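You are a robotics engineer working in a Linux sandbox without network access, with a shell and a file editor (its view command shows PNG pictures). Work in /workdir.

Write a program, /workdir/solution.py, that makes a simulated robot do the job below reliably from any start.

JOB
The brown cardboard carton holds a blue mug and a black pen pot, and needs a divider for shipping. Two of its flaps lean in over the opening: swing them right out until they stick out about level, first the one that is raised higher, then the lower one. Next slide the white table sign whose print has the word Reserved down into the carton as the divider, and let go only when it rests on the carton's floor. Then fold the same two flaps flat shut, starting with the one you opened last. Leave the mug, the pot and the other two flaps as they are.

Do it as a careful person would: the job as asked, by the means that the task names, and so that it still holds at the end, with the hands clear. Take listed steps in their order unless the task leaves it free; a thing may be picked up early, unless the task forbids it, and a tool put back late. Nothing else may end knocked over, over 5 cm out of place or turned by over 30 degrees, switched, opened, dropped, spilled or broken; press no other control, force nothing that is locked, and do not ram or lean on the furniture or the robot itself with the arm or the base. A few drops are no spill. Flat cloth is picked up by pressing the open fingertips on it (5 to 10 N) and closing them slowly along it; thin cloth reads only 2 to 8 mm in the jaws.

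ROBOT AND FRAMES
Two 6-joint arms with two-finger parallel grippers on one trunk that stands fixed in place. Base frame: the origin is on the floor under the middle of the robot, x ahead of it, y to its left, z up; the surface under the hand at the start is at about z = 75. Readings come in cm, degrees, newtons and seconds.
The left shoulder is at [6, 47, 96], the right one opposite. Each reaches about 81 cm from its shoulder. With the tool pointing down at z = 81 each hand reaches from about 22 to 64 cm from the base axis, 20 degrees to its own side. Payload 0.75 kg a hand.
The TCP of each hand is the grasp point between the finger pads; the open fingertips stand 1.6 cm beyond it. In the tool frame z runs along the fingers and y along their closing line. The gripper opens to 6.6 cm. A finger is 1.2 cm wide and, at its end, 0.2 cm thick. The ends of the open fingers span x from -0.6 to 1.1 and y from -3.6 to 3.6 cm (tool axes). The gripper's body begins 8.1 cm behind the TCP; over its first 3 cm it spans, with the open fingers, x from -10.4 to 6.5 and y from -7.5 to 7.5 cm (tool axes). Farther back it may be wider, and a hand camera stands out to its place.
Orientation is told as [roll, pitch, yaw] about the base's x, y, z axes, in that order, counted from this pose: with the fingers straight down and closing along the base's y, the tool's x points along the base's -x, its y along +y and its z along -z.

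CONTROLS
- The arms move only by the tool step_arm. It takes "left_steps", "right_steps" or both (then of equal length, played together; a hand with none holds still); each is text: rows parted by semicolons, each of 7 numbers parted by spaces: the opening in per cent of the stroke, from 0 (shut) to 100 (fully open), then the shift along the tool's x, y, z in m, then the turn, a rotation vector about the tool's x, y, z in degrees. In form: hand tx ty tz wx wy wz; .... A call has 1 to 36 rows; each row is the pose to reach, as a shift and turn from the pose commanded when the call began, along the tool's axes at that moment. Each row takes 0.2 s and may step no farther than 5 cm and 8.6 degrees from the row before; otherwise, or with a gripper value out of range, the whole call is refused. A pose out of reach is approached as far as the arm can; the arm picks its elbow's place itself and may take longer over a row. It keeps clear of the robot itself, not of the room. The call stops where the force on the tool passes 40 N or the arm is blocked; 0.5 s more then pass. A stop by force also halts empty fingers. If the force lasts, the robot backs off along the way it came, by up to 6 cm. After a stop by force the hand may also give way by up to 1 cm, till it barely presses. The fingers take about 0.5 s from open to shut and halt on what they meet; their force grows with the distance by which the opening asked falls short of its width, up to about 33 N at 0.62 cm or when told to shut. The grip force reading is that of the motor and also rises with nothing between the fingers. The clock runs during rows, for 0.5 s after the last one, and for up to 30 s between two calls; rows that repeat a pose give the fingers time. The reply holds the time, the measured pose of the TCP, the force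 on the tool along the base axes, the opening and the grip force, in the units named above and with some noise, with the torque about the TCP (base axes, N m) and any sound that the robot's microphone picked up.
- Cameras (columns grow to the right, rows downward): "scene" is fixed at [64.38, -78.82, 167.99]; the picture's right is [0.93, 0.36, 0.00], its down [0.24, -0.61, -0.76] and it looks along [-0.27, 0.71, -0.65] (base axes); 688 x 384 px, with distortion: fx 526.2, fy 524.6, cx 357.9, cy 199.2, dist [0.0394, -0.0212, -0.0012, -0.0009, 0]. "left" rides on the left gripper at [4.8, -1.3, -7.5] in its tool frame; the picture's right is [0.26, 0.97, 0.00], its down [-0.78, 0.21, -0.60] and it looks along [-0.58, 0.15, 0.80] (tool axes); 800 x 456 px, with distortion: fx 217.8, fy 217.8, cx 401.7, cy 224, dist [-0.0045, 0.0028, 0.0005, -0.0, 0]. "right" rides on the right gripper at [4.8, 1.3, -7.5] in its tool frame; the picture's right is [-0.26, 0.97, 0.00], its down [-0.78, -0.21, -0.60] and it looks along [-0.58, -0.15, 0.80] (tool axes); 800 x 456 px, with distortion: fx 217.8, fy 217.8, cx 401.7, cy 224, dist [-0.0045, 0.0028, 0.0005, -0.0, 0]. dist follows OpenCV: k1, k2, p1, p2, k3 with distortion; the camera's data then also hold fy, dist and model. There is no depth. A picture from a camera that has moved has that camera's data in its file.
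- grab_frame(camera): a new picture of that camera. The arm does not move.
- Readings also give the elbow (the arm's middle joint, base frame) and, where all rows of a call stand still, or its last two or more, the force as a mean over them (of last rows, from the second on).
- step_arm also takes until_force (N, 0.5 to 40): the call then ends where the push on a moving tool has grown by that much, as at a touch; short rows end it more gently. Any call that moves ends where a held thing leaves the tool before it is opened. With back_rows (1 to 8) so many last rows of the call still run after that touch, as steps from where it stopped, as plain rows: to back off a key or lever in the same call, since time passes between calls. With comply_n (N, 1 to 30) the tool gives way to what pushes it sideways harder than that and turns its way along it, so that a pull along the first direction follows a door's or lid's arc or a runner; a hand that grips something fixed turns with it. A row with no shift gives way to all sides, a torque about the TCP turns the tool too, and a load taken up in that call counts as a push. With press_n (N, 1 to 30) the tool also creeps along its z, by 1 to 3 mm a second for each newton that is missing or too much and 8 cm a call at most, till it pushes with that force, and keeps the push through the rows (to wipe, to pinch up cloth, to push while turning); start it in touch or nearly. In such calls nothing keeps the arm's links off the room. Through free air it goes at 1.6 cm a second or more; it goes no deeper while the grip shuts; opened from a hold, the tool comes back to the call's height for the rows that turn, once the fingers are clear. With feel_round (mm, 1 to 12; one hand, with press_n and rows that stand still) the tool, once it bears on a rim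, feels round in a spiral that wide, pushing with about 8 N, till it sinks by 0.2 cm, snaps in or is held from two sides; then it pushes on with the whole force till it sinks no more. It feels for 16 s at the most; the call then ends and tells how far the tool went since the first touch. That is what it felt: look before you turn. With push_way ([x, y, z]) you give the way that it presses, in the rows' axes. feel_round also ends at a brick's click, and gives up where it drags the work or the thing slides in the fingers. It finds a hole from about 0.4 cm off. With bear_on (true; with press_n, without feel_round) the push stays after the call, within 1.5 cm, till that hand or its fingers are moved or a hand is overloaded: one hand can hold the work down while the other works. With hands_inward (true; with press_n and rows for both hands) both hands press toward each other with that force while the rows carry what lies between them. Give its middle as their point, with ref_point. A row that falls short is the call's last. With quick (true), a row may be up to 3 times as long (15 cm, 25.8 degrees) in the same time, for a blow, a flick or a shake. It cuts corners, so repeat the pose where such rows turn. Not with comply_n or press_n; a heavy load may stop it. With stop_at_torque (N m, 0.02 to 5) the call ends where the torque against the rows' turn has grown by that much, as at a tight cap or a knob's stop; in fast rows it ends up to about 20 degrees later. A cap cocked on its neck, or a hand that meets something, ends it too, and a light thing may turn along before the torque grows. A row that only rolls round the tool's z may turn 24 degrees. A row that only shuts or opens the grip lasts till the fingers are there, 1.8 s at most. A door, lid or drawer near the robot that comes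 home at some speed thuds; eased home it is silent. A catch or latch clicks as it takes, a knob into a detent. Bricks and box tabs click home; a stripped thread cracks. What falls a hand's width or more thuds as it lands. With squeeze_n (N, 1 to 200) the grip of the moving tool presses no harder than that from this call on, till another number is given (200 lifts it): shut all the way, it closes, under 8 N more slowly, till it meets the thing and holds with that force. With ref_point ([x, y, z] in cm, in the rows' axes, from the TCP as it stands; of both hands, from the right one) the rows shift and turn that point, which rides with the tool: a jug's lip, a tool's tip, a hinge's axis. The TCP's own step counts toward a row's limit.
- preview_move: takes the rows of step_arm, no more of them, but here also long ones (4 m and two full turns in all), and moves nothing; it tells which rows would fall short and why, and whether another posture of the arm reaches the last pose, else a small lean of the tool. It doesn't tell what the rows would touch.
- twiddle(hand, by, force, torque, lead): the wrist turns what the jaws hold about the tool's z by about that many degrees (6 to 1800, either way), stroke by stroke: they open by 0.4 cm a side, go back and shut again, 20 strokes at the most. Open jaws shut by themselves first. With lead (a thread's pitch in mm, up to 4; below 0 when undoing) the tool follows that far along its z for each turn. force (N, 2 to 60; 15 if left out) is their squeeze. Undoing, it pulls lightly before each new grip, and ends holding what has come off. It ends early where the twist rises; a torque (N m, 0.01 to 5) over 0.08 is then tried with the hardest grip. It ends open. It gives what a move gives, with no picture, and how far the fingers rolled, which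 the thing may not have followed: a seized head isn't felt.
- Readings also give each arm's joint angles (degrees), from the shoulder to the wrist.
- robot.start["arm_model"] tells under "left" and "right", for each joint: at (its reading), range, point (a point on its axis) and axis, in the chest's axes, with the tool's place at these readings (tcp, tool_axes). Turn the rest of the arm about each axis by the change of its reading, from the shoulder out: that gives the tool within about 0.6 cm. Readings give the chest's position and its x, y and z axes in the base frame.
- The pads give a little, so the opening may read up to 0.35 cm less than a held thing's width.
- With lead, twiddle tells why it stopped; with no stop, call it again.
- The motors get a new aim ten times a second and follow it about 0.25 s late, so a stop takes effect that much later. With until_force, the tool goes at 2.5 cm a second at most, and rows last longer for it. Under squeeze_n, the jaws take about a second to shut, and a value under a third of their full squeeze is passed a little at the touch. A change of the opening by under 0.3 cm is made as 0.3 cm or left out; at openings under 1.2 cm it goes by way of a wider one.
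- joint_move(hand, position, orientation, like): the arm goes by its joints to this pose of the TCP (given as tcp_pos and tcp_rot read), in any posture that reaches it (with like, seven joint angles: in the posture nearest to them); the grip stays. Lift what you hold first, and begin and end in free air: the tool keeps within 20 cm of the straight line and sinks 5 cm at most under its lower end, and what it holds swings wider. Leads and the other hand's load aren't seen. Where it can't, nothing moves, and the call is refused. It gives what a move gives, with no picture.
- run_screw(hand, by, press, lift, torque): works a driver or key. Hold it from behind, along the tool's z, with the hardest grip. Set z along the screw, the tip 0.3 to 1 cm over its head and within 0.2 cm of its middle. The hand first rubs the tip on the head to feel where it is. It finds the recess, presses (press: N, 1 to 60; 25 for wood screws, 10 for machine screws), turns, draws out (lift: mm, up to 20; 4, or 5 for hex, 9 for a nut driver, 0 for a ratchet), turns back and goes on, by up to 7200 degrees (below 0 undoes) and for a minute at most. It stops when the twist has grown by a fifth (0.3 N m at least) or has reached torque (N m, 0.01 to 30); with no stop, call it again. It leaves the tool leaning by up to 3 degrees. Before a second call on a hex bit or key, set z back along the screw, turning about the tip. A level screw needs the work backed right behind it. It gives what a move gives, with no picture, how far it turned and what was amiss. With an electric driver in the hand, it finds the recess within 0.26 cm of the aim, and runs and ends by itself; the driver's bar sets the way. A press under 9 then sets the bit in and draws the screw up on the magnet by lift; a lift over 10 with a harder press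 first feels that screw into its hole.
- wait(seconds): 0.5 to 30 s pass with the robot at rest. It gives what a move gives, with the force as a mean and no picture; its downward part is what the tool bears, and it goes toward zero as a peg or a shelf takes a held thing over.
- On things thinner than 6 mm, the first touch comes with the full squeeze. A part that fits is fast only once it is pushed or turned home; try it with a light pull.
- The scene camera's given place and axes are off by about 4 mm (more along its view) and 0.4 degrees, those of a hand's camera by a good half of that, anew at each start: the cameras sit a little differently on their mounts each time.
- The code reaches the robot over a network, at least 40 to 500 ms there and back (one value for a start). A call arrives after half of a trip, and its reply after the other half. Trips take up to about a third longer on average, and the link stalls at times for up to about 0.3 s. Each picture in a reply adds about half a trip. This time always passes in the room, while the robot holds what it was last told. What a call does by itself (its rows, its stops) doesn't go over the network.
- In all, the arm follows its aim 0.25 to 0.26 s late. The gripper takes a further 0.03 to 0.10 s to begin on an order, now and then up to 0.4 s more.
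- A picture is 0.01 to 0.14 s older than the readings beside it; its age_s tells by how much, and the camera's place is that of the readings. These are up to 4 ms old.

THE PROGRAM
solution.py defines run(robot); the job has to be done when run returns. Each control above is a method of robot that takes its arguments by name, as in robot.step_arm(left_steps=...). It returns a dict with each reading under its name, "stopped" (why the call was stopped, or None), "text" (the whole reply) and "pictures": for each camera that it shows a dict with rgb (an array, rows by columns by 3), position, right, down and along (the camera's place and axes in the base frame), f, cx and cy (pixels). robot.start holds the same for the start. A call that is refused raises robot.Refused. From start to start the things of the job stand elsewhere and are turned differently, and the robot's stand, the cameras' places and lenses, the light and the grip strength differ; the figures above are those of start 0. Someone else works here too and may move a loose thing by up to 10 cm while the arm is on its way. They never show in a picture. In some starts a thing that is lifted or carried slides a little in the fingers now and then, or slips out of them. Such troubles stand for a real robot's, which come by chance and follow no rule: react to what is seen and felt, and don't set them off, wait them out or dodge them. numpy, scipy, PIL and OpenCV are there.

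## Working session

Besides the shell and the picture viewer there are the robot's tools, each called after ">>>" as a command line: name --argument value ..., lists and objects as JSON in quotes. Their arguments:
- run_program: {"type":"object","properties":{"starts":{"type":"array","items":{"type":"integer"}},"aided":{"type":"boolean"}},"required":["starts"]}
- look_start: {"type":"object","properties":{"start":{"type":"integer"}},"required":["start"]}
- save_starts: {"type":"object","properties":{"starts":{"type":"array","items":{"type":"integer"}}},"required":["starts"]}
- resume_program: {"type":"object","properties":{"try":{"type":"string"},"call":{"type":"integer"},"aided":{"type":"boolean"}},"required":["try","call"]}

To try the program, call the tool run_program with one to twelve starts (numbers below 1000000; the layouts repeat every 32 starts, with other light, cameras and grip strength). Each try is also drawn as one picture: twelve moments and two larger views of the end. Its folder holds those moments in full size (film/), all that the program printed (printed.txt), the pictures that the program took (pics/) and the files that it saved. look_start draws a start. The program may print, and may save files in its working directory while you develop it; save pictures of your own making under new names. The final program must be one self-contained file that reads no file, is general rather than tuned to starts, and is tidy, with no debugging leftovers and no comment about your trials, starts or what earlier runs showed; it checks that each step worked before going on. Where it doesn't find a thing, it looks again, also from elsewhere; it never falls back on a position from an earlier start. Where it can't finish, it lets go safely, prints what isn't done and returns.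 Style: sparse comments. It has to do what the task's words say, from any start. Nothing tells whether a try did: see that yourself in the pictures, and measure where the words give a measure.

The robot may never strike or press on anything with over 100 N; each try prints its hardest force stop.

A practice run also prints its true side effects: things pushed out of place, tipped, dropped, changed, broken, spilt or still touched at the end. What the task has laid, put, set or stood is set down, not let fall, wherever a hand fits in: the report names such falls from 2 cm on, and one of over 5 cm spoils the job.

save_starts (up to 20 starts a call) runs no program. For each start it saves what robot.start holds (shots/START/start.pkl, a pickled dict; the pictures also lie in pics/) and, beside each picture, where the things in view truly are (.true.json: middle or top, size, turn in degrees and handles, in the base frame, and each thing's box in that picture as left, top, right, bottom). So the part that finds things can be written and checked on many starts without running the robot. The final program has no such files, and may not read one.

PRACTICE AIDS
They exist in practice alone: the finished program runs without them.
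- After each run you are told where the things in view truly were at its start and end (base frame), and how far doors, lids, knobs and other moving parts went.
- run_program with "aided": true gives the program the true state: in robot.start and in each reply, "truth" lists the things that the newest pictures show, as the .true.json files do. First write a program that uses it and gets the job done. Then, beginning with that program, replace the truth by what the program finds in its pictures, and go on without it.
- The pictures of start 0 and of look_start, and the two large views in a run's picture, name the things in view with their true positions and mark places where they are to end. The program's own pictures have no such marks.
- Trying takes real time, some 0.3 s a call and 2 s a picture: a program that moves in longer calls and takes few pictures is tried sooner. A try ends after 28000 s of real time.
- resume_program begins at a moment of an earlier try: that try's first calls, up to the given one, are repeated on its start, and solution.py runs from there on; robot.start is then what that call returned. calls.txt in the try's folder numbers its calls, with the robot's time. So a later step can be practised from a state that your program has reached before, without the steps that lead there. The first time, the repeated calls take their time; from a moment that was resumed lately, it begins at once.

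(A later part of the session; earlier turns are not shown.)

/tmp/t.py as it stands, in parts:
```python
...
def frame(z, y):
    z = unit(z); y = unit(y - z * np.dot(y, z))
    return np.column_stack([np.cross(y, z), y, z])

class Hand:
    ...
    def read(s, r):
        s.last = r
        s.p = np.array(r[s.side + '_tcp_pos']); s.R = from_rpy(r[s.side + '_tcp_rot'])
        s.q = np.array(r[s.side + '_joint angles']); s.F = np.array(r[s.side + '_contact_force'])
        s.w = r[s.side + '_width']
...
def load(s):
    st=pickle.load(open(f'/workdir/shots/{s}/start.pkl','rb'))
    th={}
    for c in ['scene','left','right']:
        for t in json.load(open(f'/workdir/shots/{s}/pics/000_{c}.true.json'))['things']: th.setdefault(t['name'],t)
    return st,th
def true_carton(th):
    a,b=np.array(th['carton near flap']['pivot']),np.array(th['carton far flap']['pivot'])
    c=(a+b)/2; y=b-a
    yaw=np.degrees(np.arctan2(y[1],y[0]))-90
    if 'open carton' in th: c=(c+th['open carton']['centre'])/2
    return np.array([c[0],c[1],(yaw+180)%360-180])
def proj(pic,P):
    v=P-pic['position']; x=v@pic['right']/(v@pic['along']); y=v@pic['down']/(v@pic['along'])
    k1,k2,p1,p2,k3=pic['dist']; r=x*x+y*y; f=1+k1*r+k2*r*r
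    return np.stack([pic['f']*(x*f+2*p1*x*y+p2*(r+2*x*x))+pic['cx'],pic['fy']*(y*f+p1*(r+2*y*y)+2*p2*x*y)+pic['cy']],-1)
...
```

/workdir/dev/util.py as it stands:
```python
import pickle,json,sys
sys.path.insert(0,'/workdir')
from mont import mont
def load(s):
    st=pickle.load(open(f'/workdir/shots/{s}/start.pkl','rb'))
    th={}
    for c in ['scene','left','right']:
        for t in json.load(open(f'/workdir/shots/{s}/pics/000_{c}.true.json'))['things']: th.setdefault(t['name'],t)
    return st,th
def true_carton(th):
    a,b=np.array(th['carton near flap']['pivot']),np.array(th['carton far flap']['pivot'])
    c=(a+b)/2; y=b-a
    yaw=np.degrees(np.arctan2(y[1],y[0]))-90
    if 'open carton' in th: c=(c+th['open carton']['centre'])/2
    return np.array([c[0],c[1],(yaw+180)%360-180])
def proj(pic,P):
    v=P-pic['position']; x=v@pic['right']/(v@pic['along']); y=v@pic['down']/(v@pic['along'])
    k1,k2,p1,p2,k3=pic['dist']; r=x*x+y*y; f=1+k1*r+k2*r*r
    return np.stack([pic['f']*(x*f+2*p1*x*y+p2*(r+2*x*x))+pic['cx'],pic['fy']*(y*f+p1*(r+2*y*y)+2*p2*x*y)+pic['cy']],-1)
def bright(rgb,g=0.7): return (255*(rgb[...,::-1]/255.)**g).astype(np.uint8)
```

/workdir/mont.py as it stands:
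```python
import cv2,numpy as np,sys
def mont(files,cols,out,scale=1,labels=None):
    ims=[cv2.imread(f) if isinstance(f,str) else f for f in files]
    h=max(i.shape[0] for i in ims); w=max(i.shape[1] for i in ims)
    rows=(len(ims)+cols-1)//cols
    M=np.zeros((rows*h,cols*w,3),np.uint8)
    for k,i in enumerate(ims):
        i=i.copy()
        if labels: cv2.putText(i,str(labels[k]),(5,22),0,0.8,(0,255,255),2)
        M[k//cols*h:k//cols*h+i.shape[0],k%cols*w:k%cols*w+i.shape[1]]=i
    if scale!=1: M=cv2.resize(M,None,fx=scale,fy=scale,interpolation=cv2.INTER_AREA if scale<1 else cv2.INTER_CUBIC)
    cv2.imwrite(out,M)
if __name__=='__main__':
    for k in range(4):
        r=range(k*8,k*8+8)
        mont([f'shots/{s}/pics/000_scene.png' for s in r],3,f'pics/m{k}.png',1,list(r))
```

View /workdir/pics/o.png

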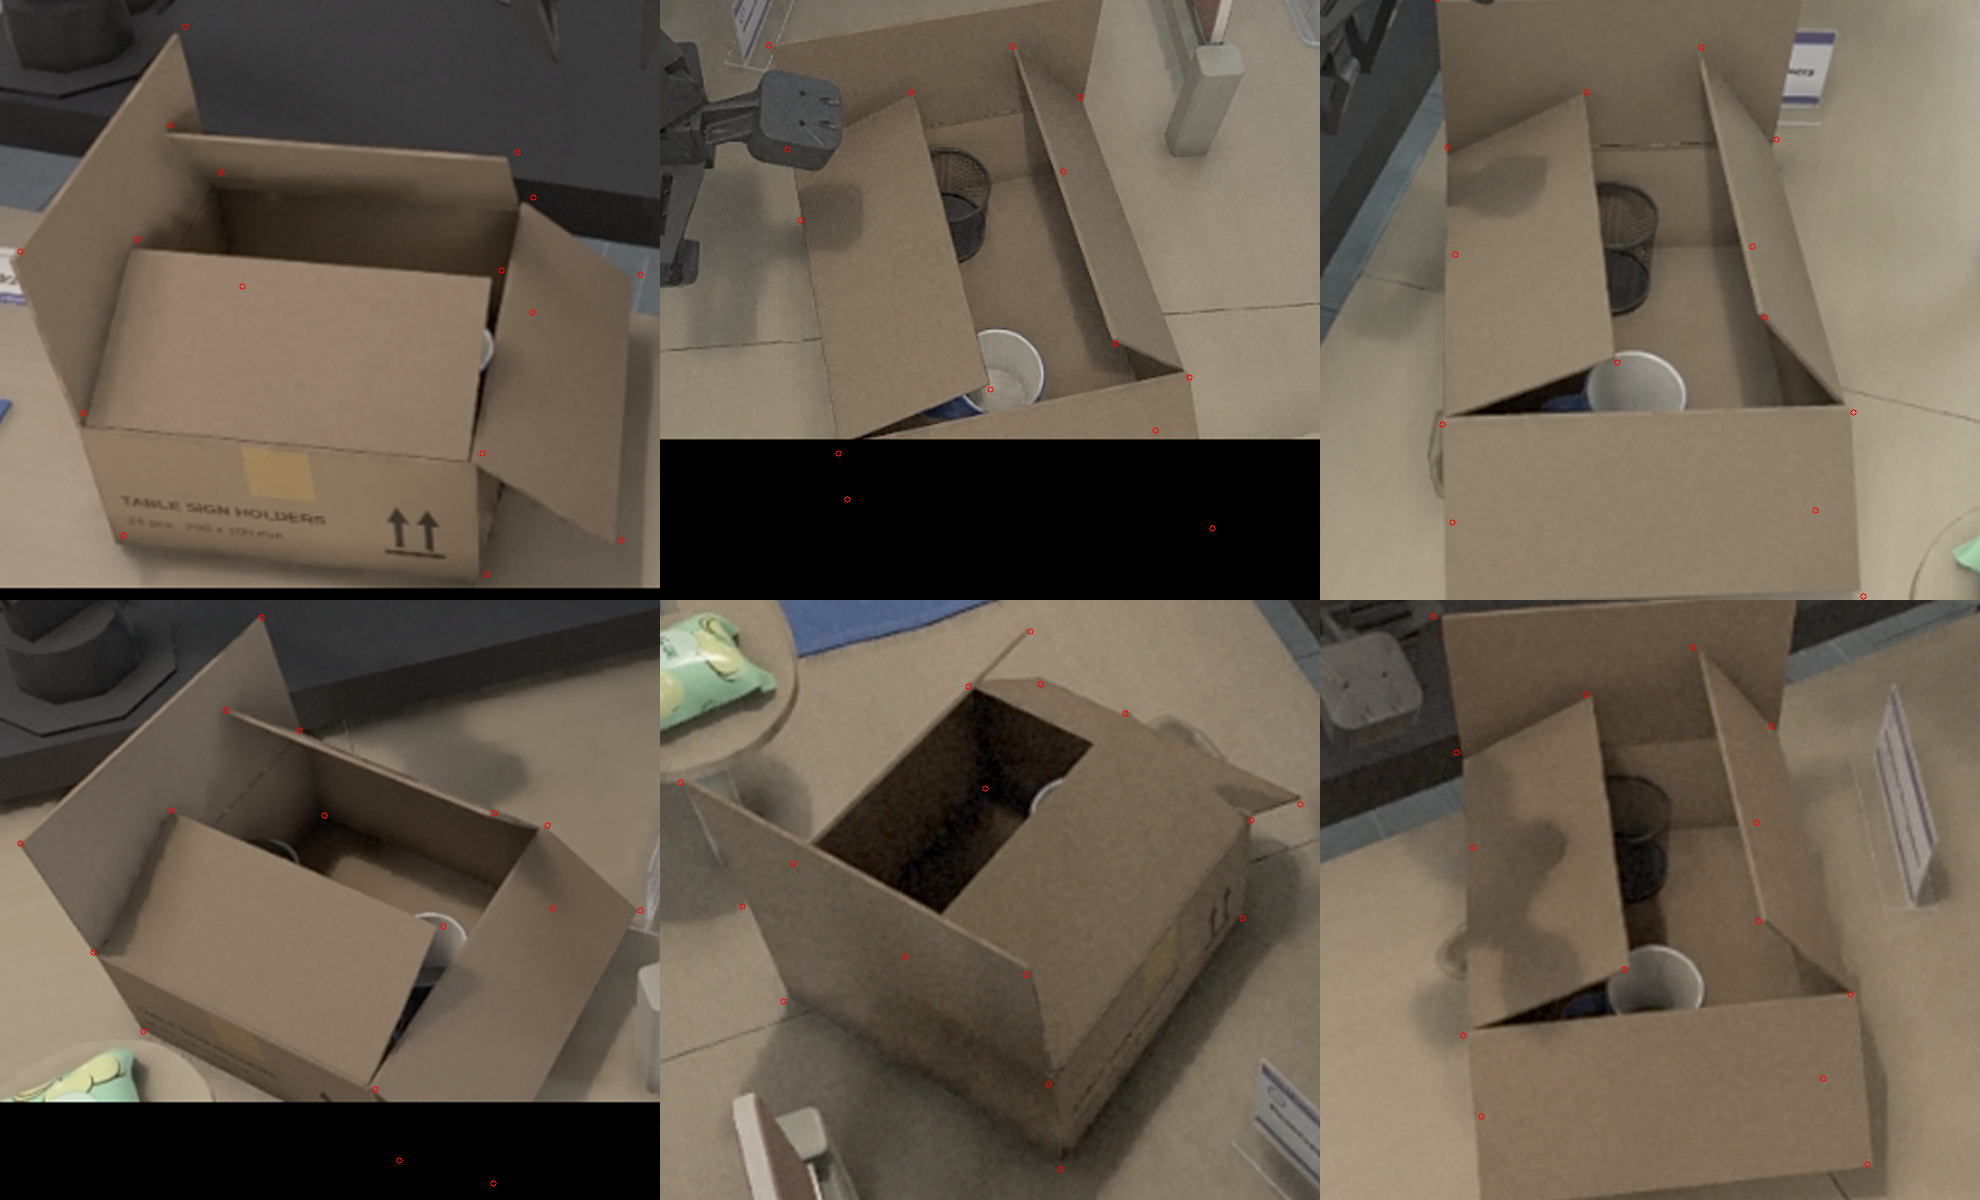

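```bash
cd /workdir; cat > dev/p1_math.py <<'E'
"""Open a carton's two leaning flaps, stand the Reserved sign in it as a divider, and shut them again.

Lengths are in cm and angles in degrees. A pose is a 4 x 4 matrix in the base frame.
"""
import cv2
import numpy as np
from scipy.spatial.transform import Rotation

TABLE = 75.0
UP = np.array([0.0, 0.0, 1.0])


class Trouble(Exception):
    """A step could not be done."""


# ---------------------------------------------------------------- geometry

def spin(axis, angle):
    """Poses turned about the x, y or z axis (0, 1, 2)."""
    a = np.radians(angle)
    i, j = (axis + 1) % 3, (axis + 2) % 3
    T = np.broadcast_to(np.eye(4), np.shape(a) + (4, 4)).copy()
    T[..., i, i] = T[..., j, j] = np.cos(a)
    T[..., j, i] = np.sin(a)
    T[..., i, j] = -T[..., j, i]
    return T


def shift(x=0.0, y=0.0, z=0.0):
    v = np.stack(np.broadcast_arrays(x, y, z), -1)
    T = np.broadcast_to(np.eye(4), v.shape[:-1] + (4, 4)).copy()
    T[..., :3, 3] = v
    return T


def twist(v):
    """Pose from a shift and a rotation vector."""
    T = shift(*v[:3])
    T[:3, :3] = Rotation.from_rotvec(v[3:], degrees=True).as_matrix()
    return T


def untwist(T):
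    return np.r_[T[:3, 3], Rotation.from_matrix(T[:3, :3]).as_rotvec(degrees=True)]


def inv(T):
    out = np.array(T)
    out[..., :3, :3] = np.swapaxes(T[..., :3, :3], -1, -2)
    out[..., :3, 3] = -(out[..., :3, :3] @ T[..., :3, 3:])[..., 0]
    return out


def carry(T, points):
    return points @ np.swapaxes(T[..., :3, :3], -1, -2) + T[..., None, :3, 3]


def apart(A, B):
    """Distance and angle between two poses."""
    v = untwist(inv(A) @ B)
    return np.linalg.norm(v[:3]), np.linalg.norm(v[3:])


def lack(value, wanted):
    return np.maximum(wanted - value, 0.0)


def block(lo, hi, T=np.eye(4)):
    """A solid: the inverse of its middle's pose, and its half sizes."""
    lo, hi = np.minimum(lo, hi), np.maximum(lo, hi)
    return inv(T @ shift(*(lo + hi) / 2)).astype(np.float32), ((hi - lo) / 2).astype(np.float32)


def distance(points, solids):
    """Distance from points to the nearest solid, negative inside."""
    flat = np.ascontiguousarray(points.reshape(-1, 3).T, np.float32)
    best = np.full(flat.shape[1], 99.0, np.float32)
    for T, half in solids:
        d = np.abs(T[:3, :3] @ flat + T[:3, 3:]) - half[:, None]
        inside = np.minimum(np.maximum(np.maximum(d[0], d[1]), d[2]), 0)
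        d = np.maximum(d, 0) ** 2
        best = np.minimum(best, np.sqrt(d[0] + d[1] + d[2]) + inside)
    return best.reshape(points.shape[:-1])


def minimise(cost, lo, hi, size=100, rounds=60, seeds=(), seed=0):
    """Differential evolution; cost takes one candidate a row."""
    rng = np.random.default_rng(seed)
    lo, hi = np.asarray(lo, float), np.asarray(hi, float)
    X = np.vstack([np.reshape(seeds, (-1, len(lo))), rng.uniform(lo, hi, (size, len(lo)))])
    C = cost(X)
    keep = np.argsort(C)[:size]
    X, C = X[keep], C[keep]
    for _ in range(rounds):
        elite = X[np.argsort(C)[rng.integers(size // 6, size=size)]]
        a, b = rng.integers(size, size=(2, size))
        trial = X + rng.uniform(0.35, 0.9, (size, 1)) * (elite - X + X[a] - X[b])
        trial = np.clip(np.where(rng.random(X.shape) < 0.9, trial, X), lo, hi)
        tried = cost(trial)
        better = tried < C
        X[better], C[better] = trial[better], tried[better]
    return X[C.argmin()], C.min()


E
cat > dev/p2_world.py <<'E'
# ---------------------------------------------------------------- the things

class Carton:
    """Its y runs across the two side flaps (0, 1), its x to the upright (2) and the hanging (3) end flap.

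    A flap's angle is 0 upright, 90 level outward and -90 shut.
    """
    HALF_X, HALF_Y, HEIGHT, FLOOR, CARD = 14.3, 14.5, 14.0, 0.4, 0.3
    # per flap: way out, hinge's distance from the middle, hinge's height, half width, length
    FLAPS = [(-90, 14.35, 13.5, 13.9, 13.6), (90, 14.35, 13.5, 13.9, 13.6),
             (0, 14.15, 14.0, 14.5, 15.2), (180, 14.15, 14.0, 14.5, 12.9)]

    def __init__(self, x, y, yaw, *angles):
        self.state = np.array([x, y, yaw, *angles], float)
        self.pose = shift(x, y, TABLE) @ spin(2, yaw)
        self.angles = self.state[3:]

    def with_flap(self, i, angle):
        state = self.state.copy()
        state[3 + i] = angle
        return Carton(*state)

    def flap(self, i, angle=None):
        """Flap's frame: x is the way it opens, y its hinge, z runs to its free edge."""
        way, out, high = self.FLAPS[i][:3]
        return self.pose @ spin(2, way) @ shift(out, 0, high) @ spin(1, self.angles[i] if angle is None else angle)

    def flap_solid(self, i):
        half, length = self.FLAPS[i][3:]
        return block([-self.CARD / 2, -half, 0], [self.CARD / 2, half, length], self.flap(i))

    def solids(self, without=None):
        a, b, h, t = self.HALF_X, self.HALF_Y, self.HEIGHT, self.CARD
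        out = [self.flap_solid(i) for i in range(4) if i != without]
        for s in (-1, 1):
            out.append(block([s * a, -b, 0], [s * (a - t), b, h], self.pose))
            out.append(block([-a, s * b, 0], [a, s * (b - t), h - 0.5], self.pose))
        out.append(block([5.5, -3.5, 0], [13.5, 3.5, 10.2], self.pose))
        out.append(block([-5.6, -3.5, 0], [-13.5, 3.5, 10.0], self.pose))
        out.append(block([-8.8, 0, 0], [-10.2, 7.8, 9.0], self.pose))
        return out


class Sign:
    """Its frame lies in the middle of its foot: x runs along it, z up."""
    HALF, FOOT, HEIGHT = 10.0, 2.5, 10.8
    BALLS = np.array([[x, y, z, 0.3] for x in (-9.8, -5, 0, 5, 9.8)
                      for y, z in ((-2.3, 0.2), (2.3, 0.2), (0, 3.5), (0, 7), (0, 10.6))])

    @classmethod
    def solids(cls, T):
        return [block([-cls.HALF, -0.3, 0], [cls.HALF, 0.3, cls.HEIGHT], T),
                block([-cls.HALF, -cls.FOOT, 0], [cls.HALF, cls.FOOT, 0.4], T)]

    @classmethod
    def grip(cls, along, depth, slant, turned):
        """Tool pose in the sign's frame for a grip on its top edge."""
        return shift(along, 0, cls.HEIGHT - depth) @ spin(1, slant + 180) @ spin(2, 180.0 * np.round(turned))


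DESK = block([-50, -200, TABLE - 50], [200, 200, TABLE])
STAND = [block([-25, -62, 70], [15, 62, 84]), block([-14, -4, 80], [-2, 4, 190])]


# ---------------------------------------------------------------- the arms

class Arm:
    """Kinematics and shape of one arm. A joint vector holds the six moving joints."""
    CROOK = 11.23
    # balls (x, y, z, radius) in the tool frame
    CONE = np.array([[0, 0, z, 0.45 + 0.43 * (1.2 - z)] for z in np.linspace(1.2, -4.8, 13)])
    BODY = np.array([[0, y, -8.4, 2.3] for y in (-6, -3, 0, 3, 6)] + [
        [5.0, 0, -7.7, 2.0], [-8.6, 0, -11, 3.3], [-4.5, 0, -12, 2.2], [-1, 0, -11.5, 3.2],
        [0, 0, -15.5, 3.2], [0, 0, -20, 3.8]])

    def __init__(self, start, side):
        model = start['arm_model'][side]
        points = np.array(model['point'] + [model['tcp']]) @ np.array(start['chest axes']) + start['chest position']
        self.side = side
        self.mirror = -1.0 if side == 'left' else 1.0
        self.shoulder = points[1]
        self.upper, self.fore, self.hand = np.linalg.norm(np.diff(points[[1, 3, 5, 7]], axis=0), axis=1)
        self.lo, self.hi = np.array(model['range'])[[0, 1, 3, 4, 5, 6]].T + [[8], [-8]]
        # one branch only: elbow up, wrist bent and away from its singular pose
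        self.lo[2], self.lo[4], self.hi[4] = self.CROOK + 12, 15, 112

    def links(self, q):
        """Tool poses, elbows and wrists."""
        q, m = np.asarray(q, float), self.mirror
        base = shift(*self.shoulder) @ spin(2, m * q[..., 0])
        elbow = base @ spin(1, q[..., 1] + self.CROOK - 90) @ shift(self.upper)
        wrist = elbow @ spin(1, q[..., 2] - self.CROOK) @ shift(self.fore)
        tool = wrist @ spin(0, m * q[..., 3]) @ spin(1, q[..., 4]) @ spin(0, m * q[..., 5])
        return tool @ (shift(self.hand) @ spin(1, 90)), elbow[..., :3, 3], wrist[..., :3, 3]

    def tool(self, q):
        return self.links(q)[0]

    def solve(self, T):
        """Joints for tool poses, and the reach left over."""
        v = T[..., :3, 3] - self.hand * T[..., :3, 2] - self.shoulder
        d, a, b = np.linalg.norm(v, axis=-1), self.upper, self.fore
        bend = np.arccos(np.clip((d * d - a * a - b * b) / (2 * a * b), -1, 1))
        yaw = np.arctan2(v[..., 1], v[..., 0])
        rise = np.arcsin(v[..., 2] / d) + np.arctan2(b * np.sin(bend), a + b * np.cos(bend))
        W = spin(1, np.degrees(rise - bend)) @ spin(2, -np.degrees(yaw)) @ T @ spin(1, -90)
        q = np.stack([self.mirror * yaw, np.pi / 2 - rise, bend,
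                      self.mirror * np.arctan2(W[..., 1, 0], -W[..., 2, 0]),
                      np.arccos(np.clip(W[..., 0, 0], -1, 1)),
                      self.mirror * np.arctan2(W[..., 0, 1], W[..., 0, 2])], -1)
        return np.degrees(q) + [0, -self.CROOK, self.CROOK, 0, 0, 0], a + b - d

    def strain(self, q, spare):
        """Penalty for poses near the end of the reach or of a joint's range."""
        beyond = (lack(q, self.lo + 6) + lack(self.hi - 6, q))[..., [0, 1, 3, 4, 5]].sum(-1)
        return 0.3 * lack(spare, 3.0) ** 2 + 40 * lack(spare, 0.8) + 0.05 * beyond ** 2

    def shape(self, width=0.0, held=None):
        """Balls that make up the hand, with the sign if it is held at that pose in the tool frame."""
        fingers = self.CONE[[0, 2, 4, 6, 9, 12]]
        if width > 0.5:
            fingers = np.array([[x, s * (width / 2 + y), z, r] for s in (-1, 1) for x, y, z, r in (
                (0.2, 0.2, 1.0, 0.6), (0, 0.5, -1, 1.1), (-1, 1.2, -4.3, 1.6), (1, 1.2, -4.3, 1.6))])
        balls = [fingers, self.BODY]
        if held is not None:
            balls.append(np.c_[carry(held, Sign.BALLS[:, :3]), Sign.BALLS[:, 3]])
        return np.vstack(balls)

    def balls(self, q, shape):
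        """Middles and radii of balls that cover the hand and the links."""
        T, elbow, wrist = self.links(q)
        part = np.linspace(0, 0.83, 6)[:, None]
        fore = elbow[..., None, :] + part * (wrist - elbow)[..., None, :]
        upper = self.shoulder + part[3:] * (elbow - self.shoulder)[..., None, :]
        radii = np.r_[shape[:, 3], 4.5, 3.5, 3.2, 3.2, 4.0, 4.0, 3.5, 3.5, 3.5]
        return np.concatenate([carry(T, shape[:, :3]), fore, upper], -2), radii

    def clearance(self, q, shape, solids):
        middles, radii = self.balls(q, shape)
        return (distance(middles, solids) - radii).min(-1)


E
cat > dev/p3_plan.py <<'E'
# ---------------------------------------------------------------- planning

def crowding(gap, wanted=3.5):
    return 0.4 * lack(gap, wanted) ** 2 + 15 * lack(gap, 1.3)


def plan_stroke(arm, carton, i, goal, room, seed=0):
    """Joint path along which the shut fingers swing flap i to the goal angle, and its cost.

    The fingers touch the flap at least 3 cm inside its edges. Where they do and how the tool leans
    varies smoothly over the swing. The first and last poses stand off from the flap.
    """
    half, length = Carton.FLAPS[i][3:]
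    begin = carton.angles[i]
    way = np.sign(goal - begin)
    shape, solids = arm.shape(), carton.solids(without=i) + room
    slab = [block([-0.15, -half, 0], [0.15, half, length])]

    def poses(X, steps):
        t = np.linspace(0, 1, steps)[:, None]
        flap = carton.flap(i, begin + t[:, 0] * (goal - begin))
        knots = np.hstack([(1 - t) ** 2, 2 * t * (1 - t), t ** 2]) @ X.reshape(-1, 3, 5)
        along, radius, lean, sway, roll = np.moveaxis(knots, -1, 0)
        tip = (flap @ shift(0, along, radius))[..., :3, 3]
        heading = np.degrees(np.arctan2(*(tip - arm.shoulder)[..., [1, 0]].transpose(2, 0, 1)))
        T = spin(2, heading) @ spin(1, -lean) @ spin(0, sway) @ spin(1, 180) @ spin(2, roll)
        T[..., :3, 3] = tip - 1.2 * T[..., :3, 2]
        cone = carry(inv(flap) @ T, Arm.CONE[:, :3])

        def overlap(grown):
            room_left = (Arm.CONE[:, 3] ** 2 - lack(half + grown, np.abs(cone[..., 1])) ** 2
                         - lack(length + grown, cone[..., 2]) ** 2)
            return np.where(room_left > 0, way * cone[..., 0] + np.sqrt(np.abs(room_left)), -9).max(-1)

        T[..., :3, 3] -= way * (overlap(0) + 0.15)[..., None] * flap[:, :3, 0]
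        ends = T[:, [0, -1]]
        ends[..., :3, 3] -= way * 3.5 * flap[[0, -1], :3, 0]
        T = np.concatenate([ends[:, :1], T, ends[:, 1:]], 1)
        return T, flap[np.r_[0, :steps, steps - 1]], radius, (overlap(1.5) - overlap(-1.5)) / 3

    def cost(X):
        T, flap, radius, slope = poses(X, 12)
        q, spare = arm.solve(T)
        middles, radii = arm.balls(q, shape)
        others = (distance(middles, solids) - radii).min(-1)
        own = distance(carry(inv(flap), middles), slab) - radii
        each = arm.strain(q, spare) + crowding(others) + crowding(own[..., 6:].min(-1))
        touch = 2 * lack(0.3, slope) ** 2 + 20 * lack(1.3, slope) + 0.04 * lack(radius, 10) ** 2
        return (each.mean(-1) + each.max(-1) + touch.mean(-1) + touch.max(-1) + 0.1 * lack(radius[:, -1], 10) ** 2
                + crowding(own[:, [0, -1], :6].min(-1), 2.5).sum(-1) + 2e-4 * (np.diff(q, axis=1) ** 2).sum((1, 2)))

    lo, hi = [-half + 3, 5, -45, -85, -180], [half - 3, length - 3, 95, 85, 180]
    steady = np.tile(np.random.default_rng(seed).uniform(lo, hi, (600, 5)), 3)
    best, least = minimise(cost, lo * 3, hi * 3, 80, 70, steady, seed)
    if DEBUG:
        T, flap, radius, slope = poses(best[None], 12); q, spare = arm.solve(T); middles, radii = arm.balls(q, shape)
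        DEBUG.update(x=best.reshape(3, 5).round(), spare=spare.min(), others=(distance(middles, solids) - radii).min(), own=(distance(carry(inv(flap), middles), slab) - radii)[..., 6:].min(), slope=slope.max(), q=q[0])
    return arm.solve(poses(best[None], 25)[0][0])[0], least


def plan_transit(arm, a, b, shape, solids, seed=0):
    """Joint path from a to b that keeps clear of the solids, and the clearance along it."""
    t = (1 - np.cos(np.linspace(0, np.pi, 32)))[:, None] / 2
    bulge = np.hstack([6.75 * t * (1 - t) ** 2, 6.75 * t * t * (1 - t), np.sqrt(t) * (1 - t) ** 4, np.sqrt(1 - t) * t ** 4])
    lo, hi = np.minimum(arm.lo, np.minimum(a, b)), np.maximum(arm.hi, np.maximum(a, b))

    def paths(X):
        return np.clip(a + t * (b - a) + bulge @ X.reshape(-1, 4, 6), lo, hi)

    def cost(X):
        q = paths(X)
        middles, radii = arm.balls(q, shape)
        gap = (distance(middles, solids) - radii).min(-1)
        steps = np.linalg.norm(np.diff(middles[:, :, 0], axis=1), axis=-1)
        near = crowding(gap[:, 1:-1] - 0.15 * steps[:, 1:], 5.0)
        return near.mean(-1) + 0.3 * near.max(-1) + 0.01 * steps.sum(-1) + 2e-4 * (np.diff(q, axis=1) ** 2).sum((1, 2))

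    span = np.tile([40, 50, 50, 50, 50, 40], 4)
    rng = np.random.default_rng(seed)
    seeds = np.vstack([np.zeros(24), rng.uniform(-1, 1, (200, 24)) * span * rng.uniform(0, 0.7, (200, 1))])
    best, _ = minimise(cost, -span, span, 50, 45, seeds, seed)
    path = paths(best[None])[0]
    return path, arm.clearance(path, shape, solids)

DEBUG = {'on': 1}
E
cat > dev/t4.py <<'E'
import time
np.set_printoptions(linewidth=200,precision=1,suppress=True)
for s in map(int,sys.argv[1:]):
    st,th=load(s); C=Carton(*true_carton(th),-35.1,-60.2,3,128.2)
    g=th['table sign']; S=shift(*g['centre'][:2],TABLE)@spin(2,g['yaw'])
    arms=[Arm(st,k) for k in('left','right')]
    line=f'{s:2d}'
    t0=time.time()
    for k,(i,goal) in enumerate(((0,94),(1,72),(1,-90),(0,-90))):
        room=[DESK]+STAND+(Sign.solids(S) if k<2 else [])
        res=[]
        for A in arms:
            q,c=plan_stroke(A,C,i,goal,room); res.append((c,A.side[0],dict(DEBUG)))
        res.sort(key=lambda r:r[0]); d=res[0][2]
        line+=f" | {res[0][1]} {res[0][0]:5.1f} ({res[1][0]:5.0f}) sp {d['spare']:4.1f} cl {d['others']:.1f} {d['own']:.1f} sl {d['slope']:.1f}"
        C=C.with_flap(i,goal)
    print(line,round(time.time()-t0),flush=True)
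E
cat dev/p1_math.py dev/p2_world.py dev/p3_plan.py dev/util.py dev/t4.py > /tmp/t.py; sed -i 's/^def proj/def proj/' /tmp/t.py; export OMP_NUM_THREADS=1 OPENBLAS_NUM_THREADS=1; (python3 /tmp/t.py $(seq 0 15) > /tmp/a.txt 2>&1 & python3 /tmp/t.py $(seq 16 31) > /tmp/b.txt 2>&1; wait); cat /tmp/a.txt /tmp/b.txt
```

```text
 0 | l   2.2 (  105) sp  2.6 cl 1.7 2.4 sl 0.8 | l   2.3 (   90) sp  3.6 cl 2.0 3.0 sl 0.5 | r   0.1 (   98) sp  4.5 cl 3.5 3.5 sl 0.3 | l   1.8 (  111) sp  8.6 cl 2.0 3.1 sl 0.9 7
 1 | r   1.7 (   16) sp  4.2 cl 1.7 3.5 sl 0.6 | r   0.2 (  932) sp  4.3 cl 3.0 4.3 sl 0.5 | r  36.7 ( 1428) sp  1.8 cl 0.1 0.0 sl 0.3 | l   1.5 (    5) sp  2.2 cl 2.5 3.1 sl 0.8 7
 2 | l   0.5 (   48) sp 16.0 cl 3.0 3.9 sl 0.6 | l   0.6 (  637) sp  2.8 cl 2.9 2.9 sl 0.7 | l   0.1 ( 1168) sp  6.1 cl 3.4 3.5 sl 0.4 | r   2.1 (    3) sp  4.7 cl 2.0 3.2 sl 0.9 5
 3 | r   1.9 (   45) sp  2.7 cl 1.7 3.4 sl 0.6 | r   3.3 (  185) sp  4.3 cl 1.8 2.1 sl 1.0 | r   0.1 (  643) sp  5.9 cl 3.7 3.5 sl 0.3 | l   1.9 (   92) sp  6.6 cl 2.0 2.8 sl 0.9 5
 4 | r   1.7 (    6) sp  4.2 cl 1.7 3.6 sl 0.6 | r   7.1 (   44) sp  3.6 cl 1.2 1.3 sl 0.9 | r   0.1 (  513) sp  5.5 cl 3.8 3.5 sl 0.3 | l   1.3 (   87) sp  5.9 cl 2.5 3.1 sl 0.8 5
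 5 | r   1.7 (   80) sp  5.7 cl 1.7 3.8 sl 0.6 | r   0.2 (  877) sp  9.5 cl 3.2 3.2 sl 0.5 | r   0.1 ( 1407) sp  8.5 cl 3.6 3.5 sl 0.3 | l   2.3 (   49) sp  2.3 cl 1.9 2.5 sl 0.8 4
 6 | r   0.2 (   68) sp 12.8 cl 3.1 3.5 sl 0.4 | r   1.7 (   56) sp  2.0 cl 2.6 3.5 sl 0.4 | l   0.1 (  107) sp  3.2 cl 3.6 3.5 sl 0.3 | r   1.8 (  326) sp  8.0 cl 2.1 3.0 sl 0.9 5
 7 | l   0.4 (   52) sp 12.3 cl 3.1 3.4 sl 0.4 | l   0.7 (  396) sp  2.7 cl 2.6 2.6 sl 0.6 | l   0.3 (  897) sp  4.3 cl 3.3 3.2 sl 0.5 | r   2.4 (    3) sp  7.5 cl 2.1 2.7 sl 0.9 4
 8 | r   1.7 (  199) sp  5.1 cl 1.7 3.6 sl 0.6 | r   0.3 ( 1797) sp  7.9 cl 3.1 3.6 sl 0.6 | r   0.9 ( 2355) sp  3.4 cl 2.7 2.7 sl 0.6 | r   3.8 (    5) sp  5.6 cl 1.5 2.1 sl 1.0 4
 9 | l   2.9 (    4) sp  2.2 cl 1.3 2.2 sl 0.6 | r  20.6 (   90) sp  0.9 cl 3.0 0.5 sl 0.7 | r   0.2 (   90) sp 10.5 cl 3.5 3.4 sl 0.4 | l   4.8 (  172) sp  2.1 cl 1.7 1.7 sl 0.8 4
10 | r  27.7 (   83) sp  0.9 cl 0.5 1.3 sl 0.0 | r  39.8 (   94) sp  1.8 cl 1.4 -0.5 sl 0.9 | r   0.1 (   93) sp  7.1 cl 3.8 3.5 sl 0.3 | l  30.0 (  181) sp  2.6 cl 0.2 2.1 sl 0.7 4
11 | r   3.1 (  378) sp  1.5 cl 2.0 2.5 sl 0.6 | r  23.8 (   90) sp  1.1 cl 3.2 0.4 sl 0.8 | r   0.3 (   31) sp 14.9 cl 3.4 3.4 sl 0.4 | r 127.1 (  468) sp  0.6 cl -2.5 -0.8 sl 0.8 4
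12 | l   0.5 (    1) sp  2.9 cl 3.0 3.5 sl 0.4 | r   2.0 (   55) sp  2.3 cl 2.9 3.1 sl 0.6 | l   8.7 (  195) sp  1.0 cl 1.2 2.5 sl 0.8 | r   2.5 (    6) sp  9.8 cl 1.8 2.5 sl 0.9 6
13 | r   0.2 (  816) sp  8.9 cl 3.2 3.5 sl 0.4 | r   0.3 (   90) sp  3.3 cl 3.3 3.2 sl 0.6 | r   0.2 (    2) sp  6.9 cl 3.1 3.2 sl 0.3 | r   5.1 ( 1071) sp  5.3 cl 1.3 1.8 sl 0.8 5
14 | r   6.0 (   83) sp  1.2 cl 1.3 2.9 sl 0.5 | r  49.1 (   90) sp  1.4 cl 2.0 -0.6 sl 0.6 | r   0.3 (    7) sp 13.8 cl 3.3 3.3 sl 0.4 | l  82.4 (  140) sp  8.5 cl -1.6 3.1 sl 0.7 5
15 | r   1.4 ( 1308) sp 21.6 cl 2.3 2.9 sl 0.6 | r   0.0 (  100) sp  3.5 cl 3.5 3.5 sl 0.3 | r   0.4 (    1) sp  7.1 cl 3.1 3.1 sl 0.6 | r   1.3 ( 1640) sp 14.2 cl 2.5 3.2 sl 0.8 4
16 | r   1.8 (   83) sp  3.2 cl 1.7 3.0 sl 0.6 | r   1.3 (  276) sp  4.6 cl 2.9 2.9 sl 0.9 | r   0.1 (  503) sp  8.3 cl 3.5 3.5 sl 0.3 | l   2.7 (   84) sp  1.6 cl 2.0 2.4 sl 0.9 7
17 | r   0.7 ( 1545) sp  2.9 cl 3.1 3.0 sl 0.7 | r   1.5 (  130) sp  4.1 cl 3.4 2.3 sl 0.8 | r   0.4 (   96) sp 23.7 cl 3.2 3.2 sl 0.5 | r  52.1 ( 1706) sp  1.9 cl -0.4 1.2 sl 0.9 6
18 | l   0.2 (    3) sp 10.1 cl 3.0 3.4 sl 0.4 | r   0.8 (   22) sp  2.5 cl 3.1 3.1 sl 0.4 | l  12.7 (  159) sp  2.5 cl 1.2 1.7 sl 0.8 | r   2.2 (    6) sp 17.2 cl 2.2 2.2 sl 0.8 5
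19 | r   0.8 ( 1371) sp 18.8 cl 2.9 3.2 sl 0.8 | r   0.2 (  124) sp  3.3 cl 3.0 3.0 sl 0.5 | r   0.3 (    1) sp  5.6 cl 3.2 3.2 sl 0.5 | r   1.2 ( 1716) sp  8.6 cl 2.5 3.3 sl 0.8 6
20 | r   0.2 (  883) sp  6.9 cl 3.1 3.3 sl 0.4 | r   1.5 (   91) sp  3.1 cl 2.8 1.8 sl 0.5 | r   0.1 (    1) sp  6.5 cl 3.5 3.5 sl 0.4 | r   6.7 ( 1161) sp  4.2 cl 1.4 1.3 sl 0.8 5
21 | l   0.2 (    2) sp 11.3 cl 3.2 3.6 sl 0.5 | l   0.4 (    5) sp  2.7 cl 3.4 3.3 sl 0.4 | r   0.5 (  115) sp  2.6 cl 3.1 3.1 sl 0.5 | l   1.4 (  114) sp 15.8 cl 2.5 3.0 sl 0.8 6
22 | l   0.3 (    2) sp  4.3 cl 3.2 3.5 sl 0.5 | r   0.4 (  290) sp  2.9 cl 2.7 4.5 sl 0.4 | r  85.2 (  655) sp  6.1 cl -1.6 2.9 sl 0.7 | l   1.5 (   32) sp  3.7 cl 2.5 2.8 sl 0.8 6
23 | r   0.2 (   21) sp 12.3 cl 3.1 3.7 sl 0.4 | r   2.2 (   55) sp  2.0 cl 2.6 3.4 sl 0.6 | l   0.1 (  118) sp  4.4 cl 3.5 3.5 sl 0.3 | r   1.6 (  119) sp  9.8 cl 2.4 2.8 sl 0.8 5
24 | r   1.8 ( 1534) sp  3.6 cl 1.7 3.2 sl 0.6 | r   1.3 (  336) sp  5.9 cl 4.0 2.5 sl 0.8 | r   0.4 (  235) sp 21.1 cl 3.2 3.2 sl 0.4 | r  76.8 ( 1623) sp  1.0 cl -0.5 0.9 sl 0.9 4
25 | l   0.2 (    4) sp 22.5 cl 3.1 3.5 sl 0.4 | l   0.1 (   57) sp  3.5 cl 3.6 3.6 sl 0.3 | l   6.3 (   94) sp  3.9 cl 1.8 1.3 sl 0.9 | l  13.0 (   82) sp 11.3 cl 0.9 2.1 sl 0.9 4
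26 | r   0.2 (  672) sp 14.2 cl 3.2 3.4 sl 0.4 | r   0.1 (   90) sp  4.8 cl 3.4 3.4 sl 0.3 | l   1.0 (    2) sp  2.3 cl 2.9 3.0 sl 0.3 | r   1.5 (  957) sp  7.2 cl 2.5 2.9 sl 0.8 4
27 | r   1.7 ( 1954) sp  3.8 cl 1.7 3.6 sl 0.6 | r   0.1 (  170) sp  3.8 cl 3.4 3.5 sl 0.4 | r   0.1 (    2) sp  7.0 cl 3.4 3.3 sl 0.4 | r   1.2 ( 2293) sp 11.1 cl 2.5 3.2 sl 0.8 4
28 | l  34.2 (   86) sp  1.0 cl 0.5 0.6 sl 0.9 | l  42.4 (   90) sp  0.8 cl 0.3 3.2 sl 0.2 | r   0.1 (  246) sp  3.9 cl 3.6 3.5 sl 0.3 | l   1.8 (   87) sp  5.7 cl 2.0 3.1 sl 0.9 4
29 | r   1.9 (   65) sp  2.5 cl 1.7 3.4 sl 0.6 | r  27.3 (  472) sp  4.3 cl 0.9 0.5 sl 0.5 | r   0.1 (  910) sp  6.7 cl 3.8 3.5 sl 0.3 | l   1.9 (   83) sp  3.6 cl 2.0 3.1 sl 0.9 4
30 | l   1.1 (    2) sp  3.5 cl 2.7 3.3 sl 0.8 | r   0.1 (  715) sp 10.5 cl 3.6 3.5 sl 0.3 | r  85.6 ( 1026) sp  5.4 cl -1.6 2.6 sl 0.7 | l   3.8 (   26) sp  1.7 cl 1.4 2.5 sl 0.6 4
31 | r   0.2 (  150) sp  9.0 cl 3.1 3.6 sl 0.4 | r   0.8 (   56) sp  2.7 cl 3.2 3.1 sl 0.5 | l   2.6 (  135) sp  1.7 cl 1.3 3.0 sl 0.4 | r   1.9 (  295) sp  9.9 cl 2.1 2.8 sl 0.9 4
```

```bash
cd /workdir; cat > dev/t5.py <<'E'
np.set_printoptions(linewidth=200,precision=1,suppress=True)
cases=[(1,2),(9,1),(10,0),(10,1),(10,3),(11,1),(11,3),(14,1),(14,3),(17,3),(18,2),(22,2),(24,3),(25,3),(28,0),(28,1),(29,1),(30,2),(12,2),(4,1)]
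for s,kk in cases[int(sys.argv[1])::2]:
    st,th=load(s); C=Carton(*true_carton(th),-35.1,-60.2,3,128.2)
    g=th['table sign']; S=shift(*g['centre'][:2],TABLE)@spin(2,g['yaw'])
    arms=[Arm(st,k) for k in('left','right')]
    for k,(i,goal) in enumerate(((0,94),(1,72),(1,-90),(0,-90))):
        if k==kk:
            room=[DESK]+STAND+(Sign.solids(S) if k<2 else [])
            A=np.linspace(C.angles[i],goal,7); line=f'{s:2d} {k}'
            for a,b in zip(A,A[1:]):
                res=[]
                for R in arms:
                    q,c=plan_stroke(R,C.with_flap(i,a),i,b,room); res.append((c,R.side[0],dict(DEBUG)))
                res.sort(key=lambda r:r[0]); d=res[0][2]
                line+=f" |{a:4.0f} {res[0][1]} {res[0][0]:5.1f}"+(f" ({d['spare']:.1f} {d['others']:.1f} {d['own']:.1f} {d['slope']:.1f})" if res[0][0]>4 else '')
            print(line,flush=True)
        C=C.with_flap(i,goal)
E
cat dev/p1_math.py dev/p2_world.py dev/p3_plan.py dev/util.py dev/t5.py > /tmp/t.py;  export OMP_NUM_THREADS=1 OPENBLAS_NUM_THREADS=1; (python3 /tmp/t.py 0 > /tmp/a.txt 2>&1 & python3 /tmp/t.py 1 > /tmp/b.txt 2>&1; wait); cat /tmp/a.txt /tmp/b.txt | sort -n
```

```text
 1 2 |  72 r   0.1 |  45 r   0.1 |  18 r   4.6 (1.3 1.2 2.5 0.0) |  -9 r   0.2 | -36 r   0.0 | -63 r   0.0
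 4 1 | -60 l   0.1 | -38 r   0.1 | -16 r   0.0 |   6 r   0.0 |  28 r   0.0 |  50 r   0.0
 9 1 | -60 r  23.4 (1.0 2.8 0.4 1.0) | -38 l   0.5 | -16 l   0.0 |   6 l   0.0 |  28 r   0.0 |  50 r   0.0
10 0 | -35 r   1.8 | -14 r   0.1 |   8 r   0.1 |  29 l   0.8 |  51 l   0.0 |  72 l   0.0
10 1 | -60 r  68.9 (1.2 1.2 -0.9 0.8) | -38 r  17.4 (0.8 1.4 0.7 1.0) | -16 r   0.6 |   6 r   0.1 |  28 r   0.0 |  50 r   0.0
10 3 |  94 l   1.2 |  63 l   0.0 |  33 l   0.0 |   2 l   1.3 | -29 r   2.2 | -59 r   0.1
11 1 | -60 r  56.0 (5.6 -1.5 4.0 0.6) | -38 r   0.2 | -16 r   0.1 |   6 r   0.1 |  28 r   0.0 |  50 r   0.0
11 3 |  94 r 176.1 (3.4 -3.2 0.1 0.3) |  63 r 192.5 (1.0 -2.9 -0.7 0.3) |  33 r 138.9 (0.5 -1.4 -0.7 0.4) |   2 r  45.2 (0.8 3.1 -0.6 0.9) | -29 r   0.3 | -59 r   0.0
12 2 |  72 l   9.2 (3.3 1.5 2.4 0.8) |  45 l   2.8 |  18 l   0.3 |  -9 l   0.1 | -36 l   0.0 | -63 r   0.0
14 1 | -60 r  56.2 (5.4 -1.5 4.0 0.6) | -38 r   0.1 | -16 r   0.1 |   6 l   0.0 |  28 l   0.0 |  50 l   0.0
14 3 |  94 l   1.8 |  63 l   0.5 |  33 l  15.2 (0.7 0.7 4.2 0.4) |   2 l  61.5 (0.8 -0.5 1.9 0.0) | -29 r   0.6 | -59 r   0.0
17 3 |  94 r  75.0 (2.4 -0.6 0.9 0.7) |  63 r  55.7 (0.9 1.0 -0.1 1.0) |  33 r  21.9 (1.1 1.1 0.8 1.0) |   2 r   1.7 | -29 r   0.1 | -59 r   0.0
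18 2 |  72 l  14.2 (2.6 1.2 1.7 0.9) |  45 l   6.1 (2.7 2.9 2.4 0.9) |  18 l   0.8 |  -9 l   0.1 | -36 l   0.0 | -63 r   0.0
22 2 |  72 r   2.5 |  45 r   1.4 |  18 r  56.7 (2.4 -0.8 3.4 0.6) |  -9 r   1.1 | -36 r   0.1 | -63 r   0.0
24 3 |  94 r 108.6 (1.6 -1.6 0.5 0.8) |  63 r  84.3 (0.9 1.2 -1.4 0.9) |  33 r  44.0 (1.1 2.1 -0.5 1.0) |   2 r   2.6 | -29 r   0.1 | -59 r   0.0
25 3 |  94 r   1.1 |  63 r   0.2 |  33 l   0.0 |   2 l   0.0 | -29 r   0.0 | -59 r   0.0
28 0 | -35 r   2.6 | -14 l   1.2 |   8 l   0.1 |  29 l   0.0 |  51 l   0.0 |  72 l   0.0
28 1 | -60 l   0.1 | -38 l   0.1 | -16 l   0.1 |   6 r   0.1 |  28 r   0.0 |  50 r   0.0
29 1 | -60 l   0.1 | -38 r   0.2 | -16 r   0.0 |   6 r   0.0 |  28 r   0.0 |  50 r   0.0
30 2 |  72 r   4.5 (3.9 2.1 2.0 0.8) |  45 r   2.6 |  18 r  58.3 (2.0 -0.9 1.5 0.7) |  -9 r   0.3 | -36 r   0.0 | -63 r   0.0
```

```bash
cd /workdir; python3 - <<'E'
import re
w=open('dev/p2_world.py').read()
w=w.replace("""    CONE = np.array([[0, 0, z, 0.45 + 0.43 * (1.2 - z)] for z in np.linspace(1.2, -4.8, 13)])
""","""    FINGER = np.array([[0.2, 0.2, 1.1, 0.55], [0.1, 0.55, -0.4, 1.0], [-0.8, 0.9, -2.2, 1.1], [0.8, 0.9, -2.2, 1.1],
                       [-1.4, 1.45, -4.3, 1.45], [1.4, 1.45, -4.3, 1.45]])
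""")
a=w.index("        fingers = self.CONE"); b=w.index("        if held is not None")
w=w[:a]+"        balls = [(self.FINGER + [0, width / 2, 0, 0]) * [1, s, 1, 1] for s in (1, -1)] + [self.BODY]\n"+w[b:]
w=w.replace("self.CROOK + 12, 15, 112","self.CROOK + 12, 10, 120")
w=w.replace("    CROOK = 11.23\n","    CROOK, OPEN = 11.23, 6.6\n")
open('dev/p2_world.py','w').write(w)
p=open('dev/p3_plan.py').read()
a=p.index("def plan_stroke"); b=p.index("def plan_transit")
p=p[:a]+'''def plan_stroke(arm, finger, carton, i, goal, room, seed=0):
    """Joint path along which the hand swings flap i to the goal angle, and its cost.

    Finger 0 pushes with the shut hand, 1 or -1 with that finger of the open hand. The fingertip stays
    well inside the flap's edges; where, and how the tool leans, varies smoothly over the swing.
    The first and last poses stand off from the flap.
    """
    half, length = Carton.FLAPS[i][3:]
    begin = carton.angles[i]
    way = np.sign(goal - begin)
    shape, solids = arm.shape(Arm.OPEN * abs(finger)), carton.solids(without=i) + room
    slab = [block([-0.15, -half, 0], [0.15, half, length])]
    tip = np.array([0.2, finger * Arm.OPEN / 2, 1.6])
    ridges = np.array([[x, y, -6.1] for x in (-2.8, 2.6) for y in ((0.4 * finger, 2.6 * finger) if finger else (-2.6, 2.6))])
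    pushing = np.r_[[finger >= 0] * 6, [finger <= 0] * 6, [False] * (len(shape) - 3)]

    def poses(X, steps):
        t = np.linspace(0, 1, steps)[:, None]
        flap = carton.flap(i, begin + t[:, 0] * (goal - begin))
        knots = np.hstack([(1 - t) ** 2, 2 * t * (1 - t), t ** 2]) @ X.reshape(-1, 3, 5)
        along, radius, lean, sway, roll = np.moveaxis(knots, -1, 0)
        at = (flap @ shift(0, along, radius))[..., :3, 3]
        heading = np.degrees(np.arctan2(at[..., 1] - arm.shoulder[1], at[..., 0] - arm.shoulder[0]))
        T = spin(2, heading) @ spin(1, -lean) @ spin(0, sway) @ spin(1, 180) @ spin(2, roll)
        x, y, z = np.moveaxis(ridges @ np.swapaxes(T[..., :3, :3], -1, -2) @ flap[:, :3, :3], -1, 0)

        def overlap(grown):
            side = (half + grown - np.sign(y) * along[..., None]) / (np.abs(y) + 1e-6)
            end = (length + grown - radius[..., None]) / np.maximum(z, 1e-6)
            return np.maximum(way * x * np.minimum(np.minimum(side, end), 1), 0).max(-1)

        T[..., :3, 3] = at - T[..., :3, :3] @ tip - way * (overlap(0) + 0.15)[..., None] * flap[:, :3, 0]
        order = np.r_[0, :steps, steps - 1]
        T, flap = T[:, order], flap[order]
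        T[:, [0, -1], :3, 3] -= way * 2.2 * flap[[0, -1], :3, 0]
        return T, flap, radius, (overlap(0.5) - overlap(-1.5)) / 2

    def cost(X):
        T, flap, radius, slope = poses(X, 4 + int(abs(goal - begin) / 18))
        q, spare = arm.solve(T)
        middles, radii = arm.balls(q, shape)
        others = (distance(middles, solids) - radii).min(-1)
        own = distance(carry(inv(flap), middles), slab) - radii
        each = arm.strain(q, spare) + crowding(others) + crowding(own[..., ~pushing].min(-1), 2.6)
        touch = 2 * lack(0.3, slope) ** 2 + 20 * lack(1.3, slope) + 0.04 * lack(radius, 10) ** 2
        return (each.mean(-1) + each.max(-1) + touch.mean(-1) + touch.max(-1) + 0.1 * lack(radius[:, -1], 10) ** 2
                + lack(own[:, 0, pushing].min(-1), 1.8) ** 2 + 2e-4 * (np.diff(q, axis=1) ** 2).sum((1, 2)))

    lo, hi = [-half + 2.5, 5, -45, -90, -180], [half - 2.5, length - 2.5, 100, 90, 180]
    steady = np.tile(np.random.default_rng(seed).uniform(lo, hi, (1500, 5)), 3)
    best, least = minimise(cost, lo * 3, hi * 3, 80, 70, steady, seed)
    if DEBUG:
        T, flap, radius, slope = poses(best[None], 12); q, spare = arm.solve(T); middles, radii = arm.balls(q, shape)
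        DEBUG.update(x=best.reshape(3, 5).round(), spare=spare.min(), others=(distance(middles, solids) - radii).min(), own=(distance(carry(inv(flap), middles), slab) - radii)[..., ~pushing].min(), slope=slope.max(), q=q[0])
    return arm.solve(poses(best[None], 25)[0][0])[0], least


'''+p[b:]
open('dev/p3_plan.py','w').write(p)
t=open('dev/t5.py').read()
t=t.replace("""                for R in arms:
                    q,c=plan_stroke(R,C.with_flap(i,a),i,b,room); res.append((c,R.side[0],dict(DEBUG)))""","""                for R in arms:
                  for f in (0,1,-1):
                    if res and min(r[0] for r in res)<1: continue
                    q,c=plan_stroke(R,f,C.with_flap(i,a),i,b,room); res.append((c,R.side[0]+'o+-'[f],dict(DEBUG)))""")
open('dev/t5.py','w').write(t)
E
cat dev/p1_math.py dev/p2_world.py dev/p3_plan.py dev/util.py dev/t5.py > /tmp/t.py;  export OMP_NUM_THREADS=1 OPENBLAS_NUM_THREADS=1; (python3 /tmp/t.py 0 > /tmp/a.txt 2>&1 & python3 /tmp/t.py 1 > /tmp/b.txt 2>&1; wait); cat /tmp/a.txt /tmp/b.txt | sort -n
```

```text
                             ~~~~~^^^^^^^^^^^^^^^^^^^^^^^^^^^^^^^^^^^^
                             ~~~~~^^^^^^^^^^^^^^^^^^^^^^^^^^^^^^^^^^^^
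                  ~~~~~~~~^^^^^^^^^^^^^^^^^^^^^^^^^^^^^^^^^^^^^^^^^^^^
                  ~~~~~~~~^^^^^^^^^^^^^^^^^^^^^^^^^^^^^^^^^^^^^^^^^^^^
        ~~~~~~~~~~~^^^^^^^^^^^^^^^^^^^^^^^^^^^^^^^
        ~~~~~~~~~~~^^^^^^^^^^^^^^^^^^^^^^^^^^^^^^^
    C = cost(X)
    C = cost(X)
    T, flap, radius, slope = poses(X, 4 + int(abs(goal - begin) / 18))
    T, flap, radius, slope = poses(X, 4 + int(abs(goal - begin) / 18))
    T[:, [0, -1], :3, 3] -= way * 2.2 * flap[[0, -1], :3, 0]
    T[:, [0, -1], :3, 3] -= way * 2.2 * flap[[0, -1], :3, 0]
    best, least = minimise(cost, lo * 3, hi * 3, 80, 70, steady, seed)
    best, least = minimise(cost, lo * 3, hi * 3, 80, 70, steady, seed)
    q,c=plan_stroke(R,f,C.with_flap(i,a),i,b,room); res.append((c,R.side[0]+'o+-'[f],dict(DEBUG)))
    q,c=plan_stroke(R,f,C.with_flap(i,a),i,b,room); res.append((c,R.side[0]+'o+-'[f],dict(DEBUG)))
  File "/tmp/t.py", line 285, in poses
  File "/tmp/t.py", line 285, in poses
  File "/tmp/t.py", line 289, in cost
  File "/tmp/t.py", line 289, in cost
  File "/tmp/t.py", line 301, in plan_stroke
  File "/tmp/t.py", line 301, in plan_stroke
  File "/tmp/t.py", line 368, in <module>
  File "/tmp/t.py", line 368, in <module>
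  File "/tmp/t.py", line 92, in minimise
  File "/tmp/t.py", line 92, in minimise
Traceback (most recent call last):
Traceback (most recent call last):
ValueError: operands could not be broadcast together with shapes (2,1580,3) (2,3) (2,1580,3) 
ValueError: operands could not be broadcast together with shapes (2,1580,3) (2,3) (2,1580,3) 
```

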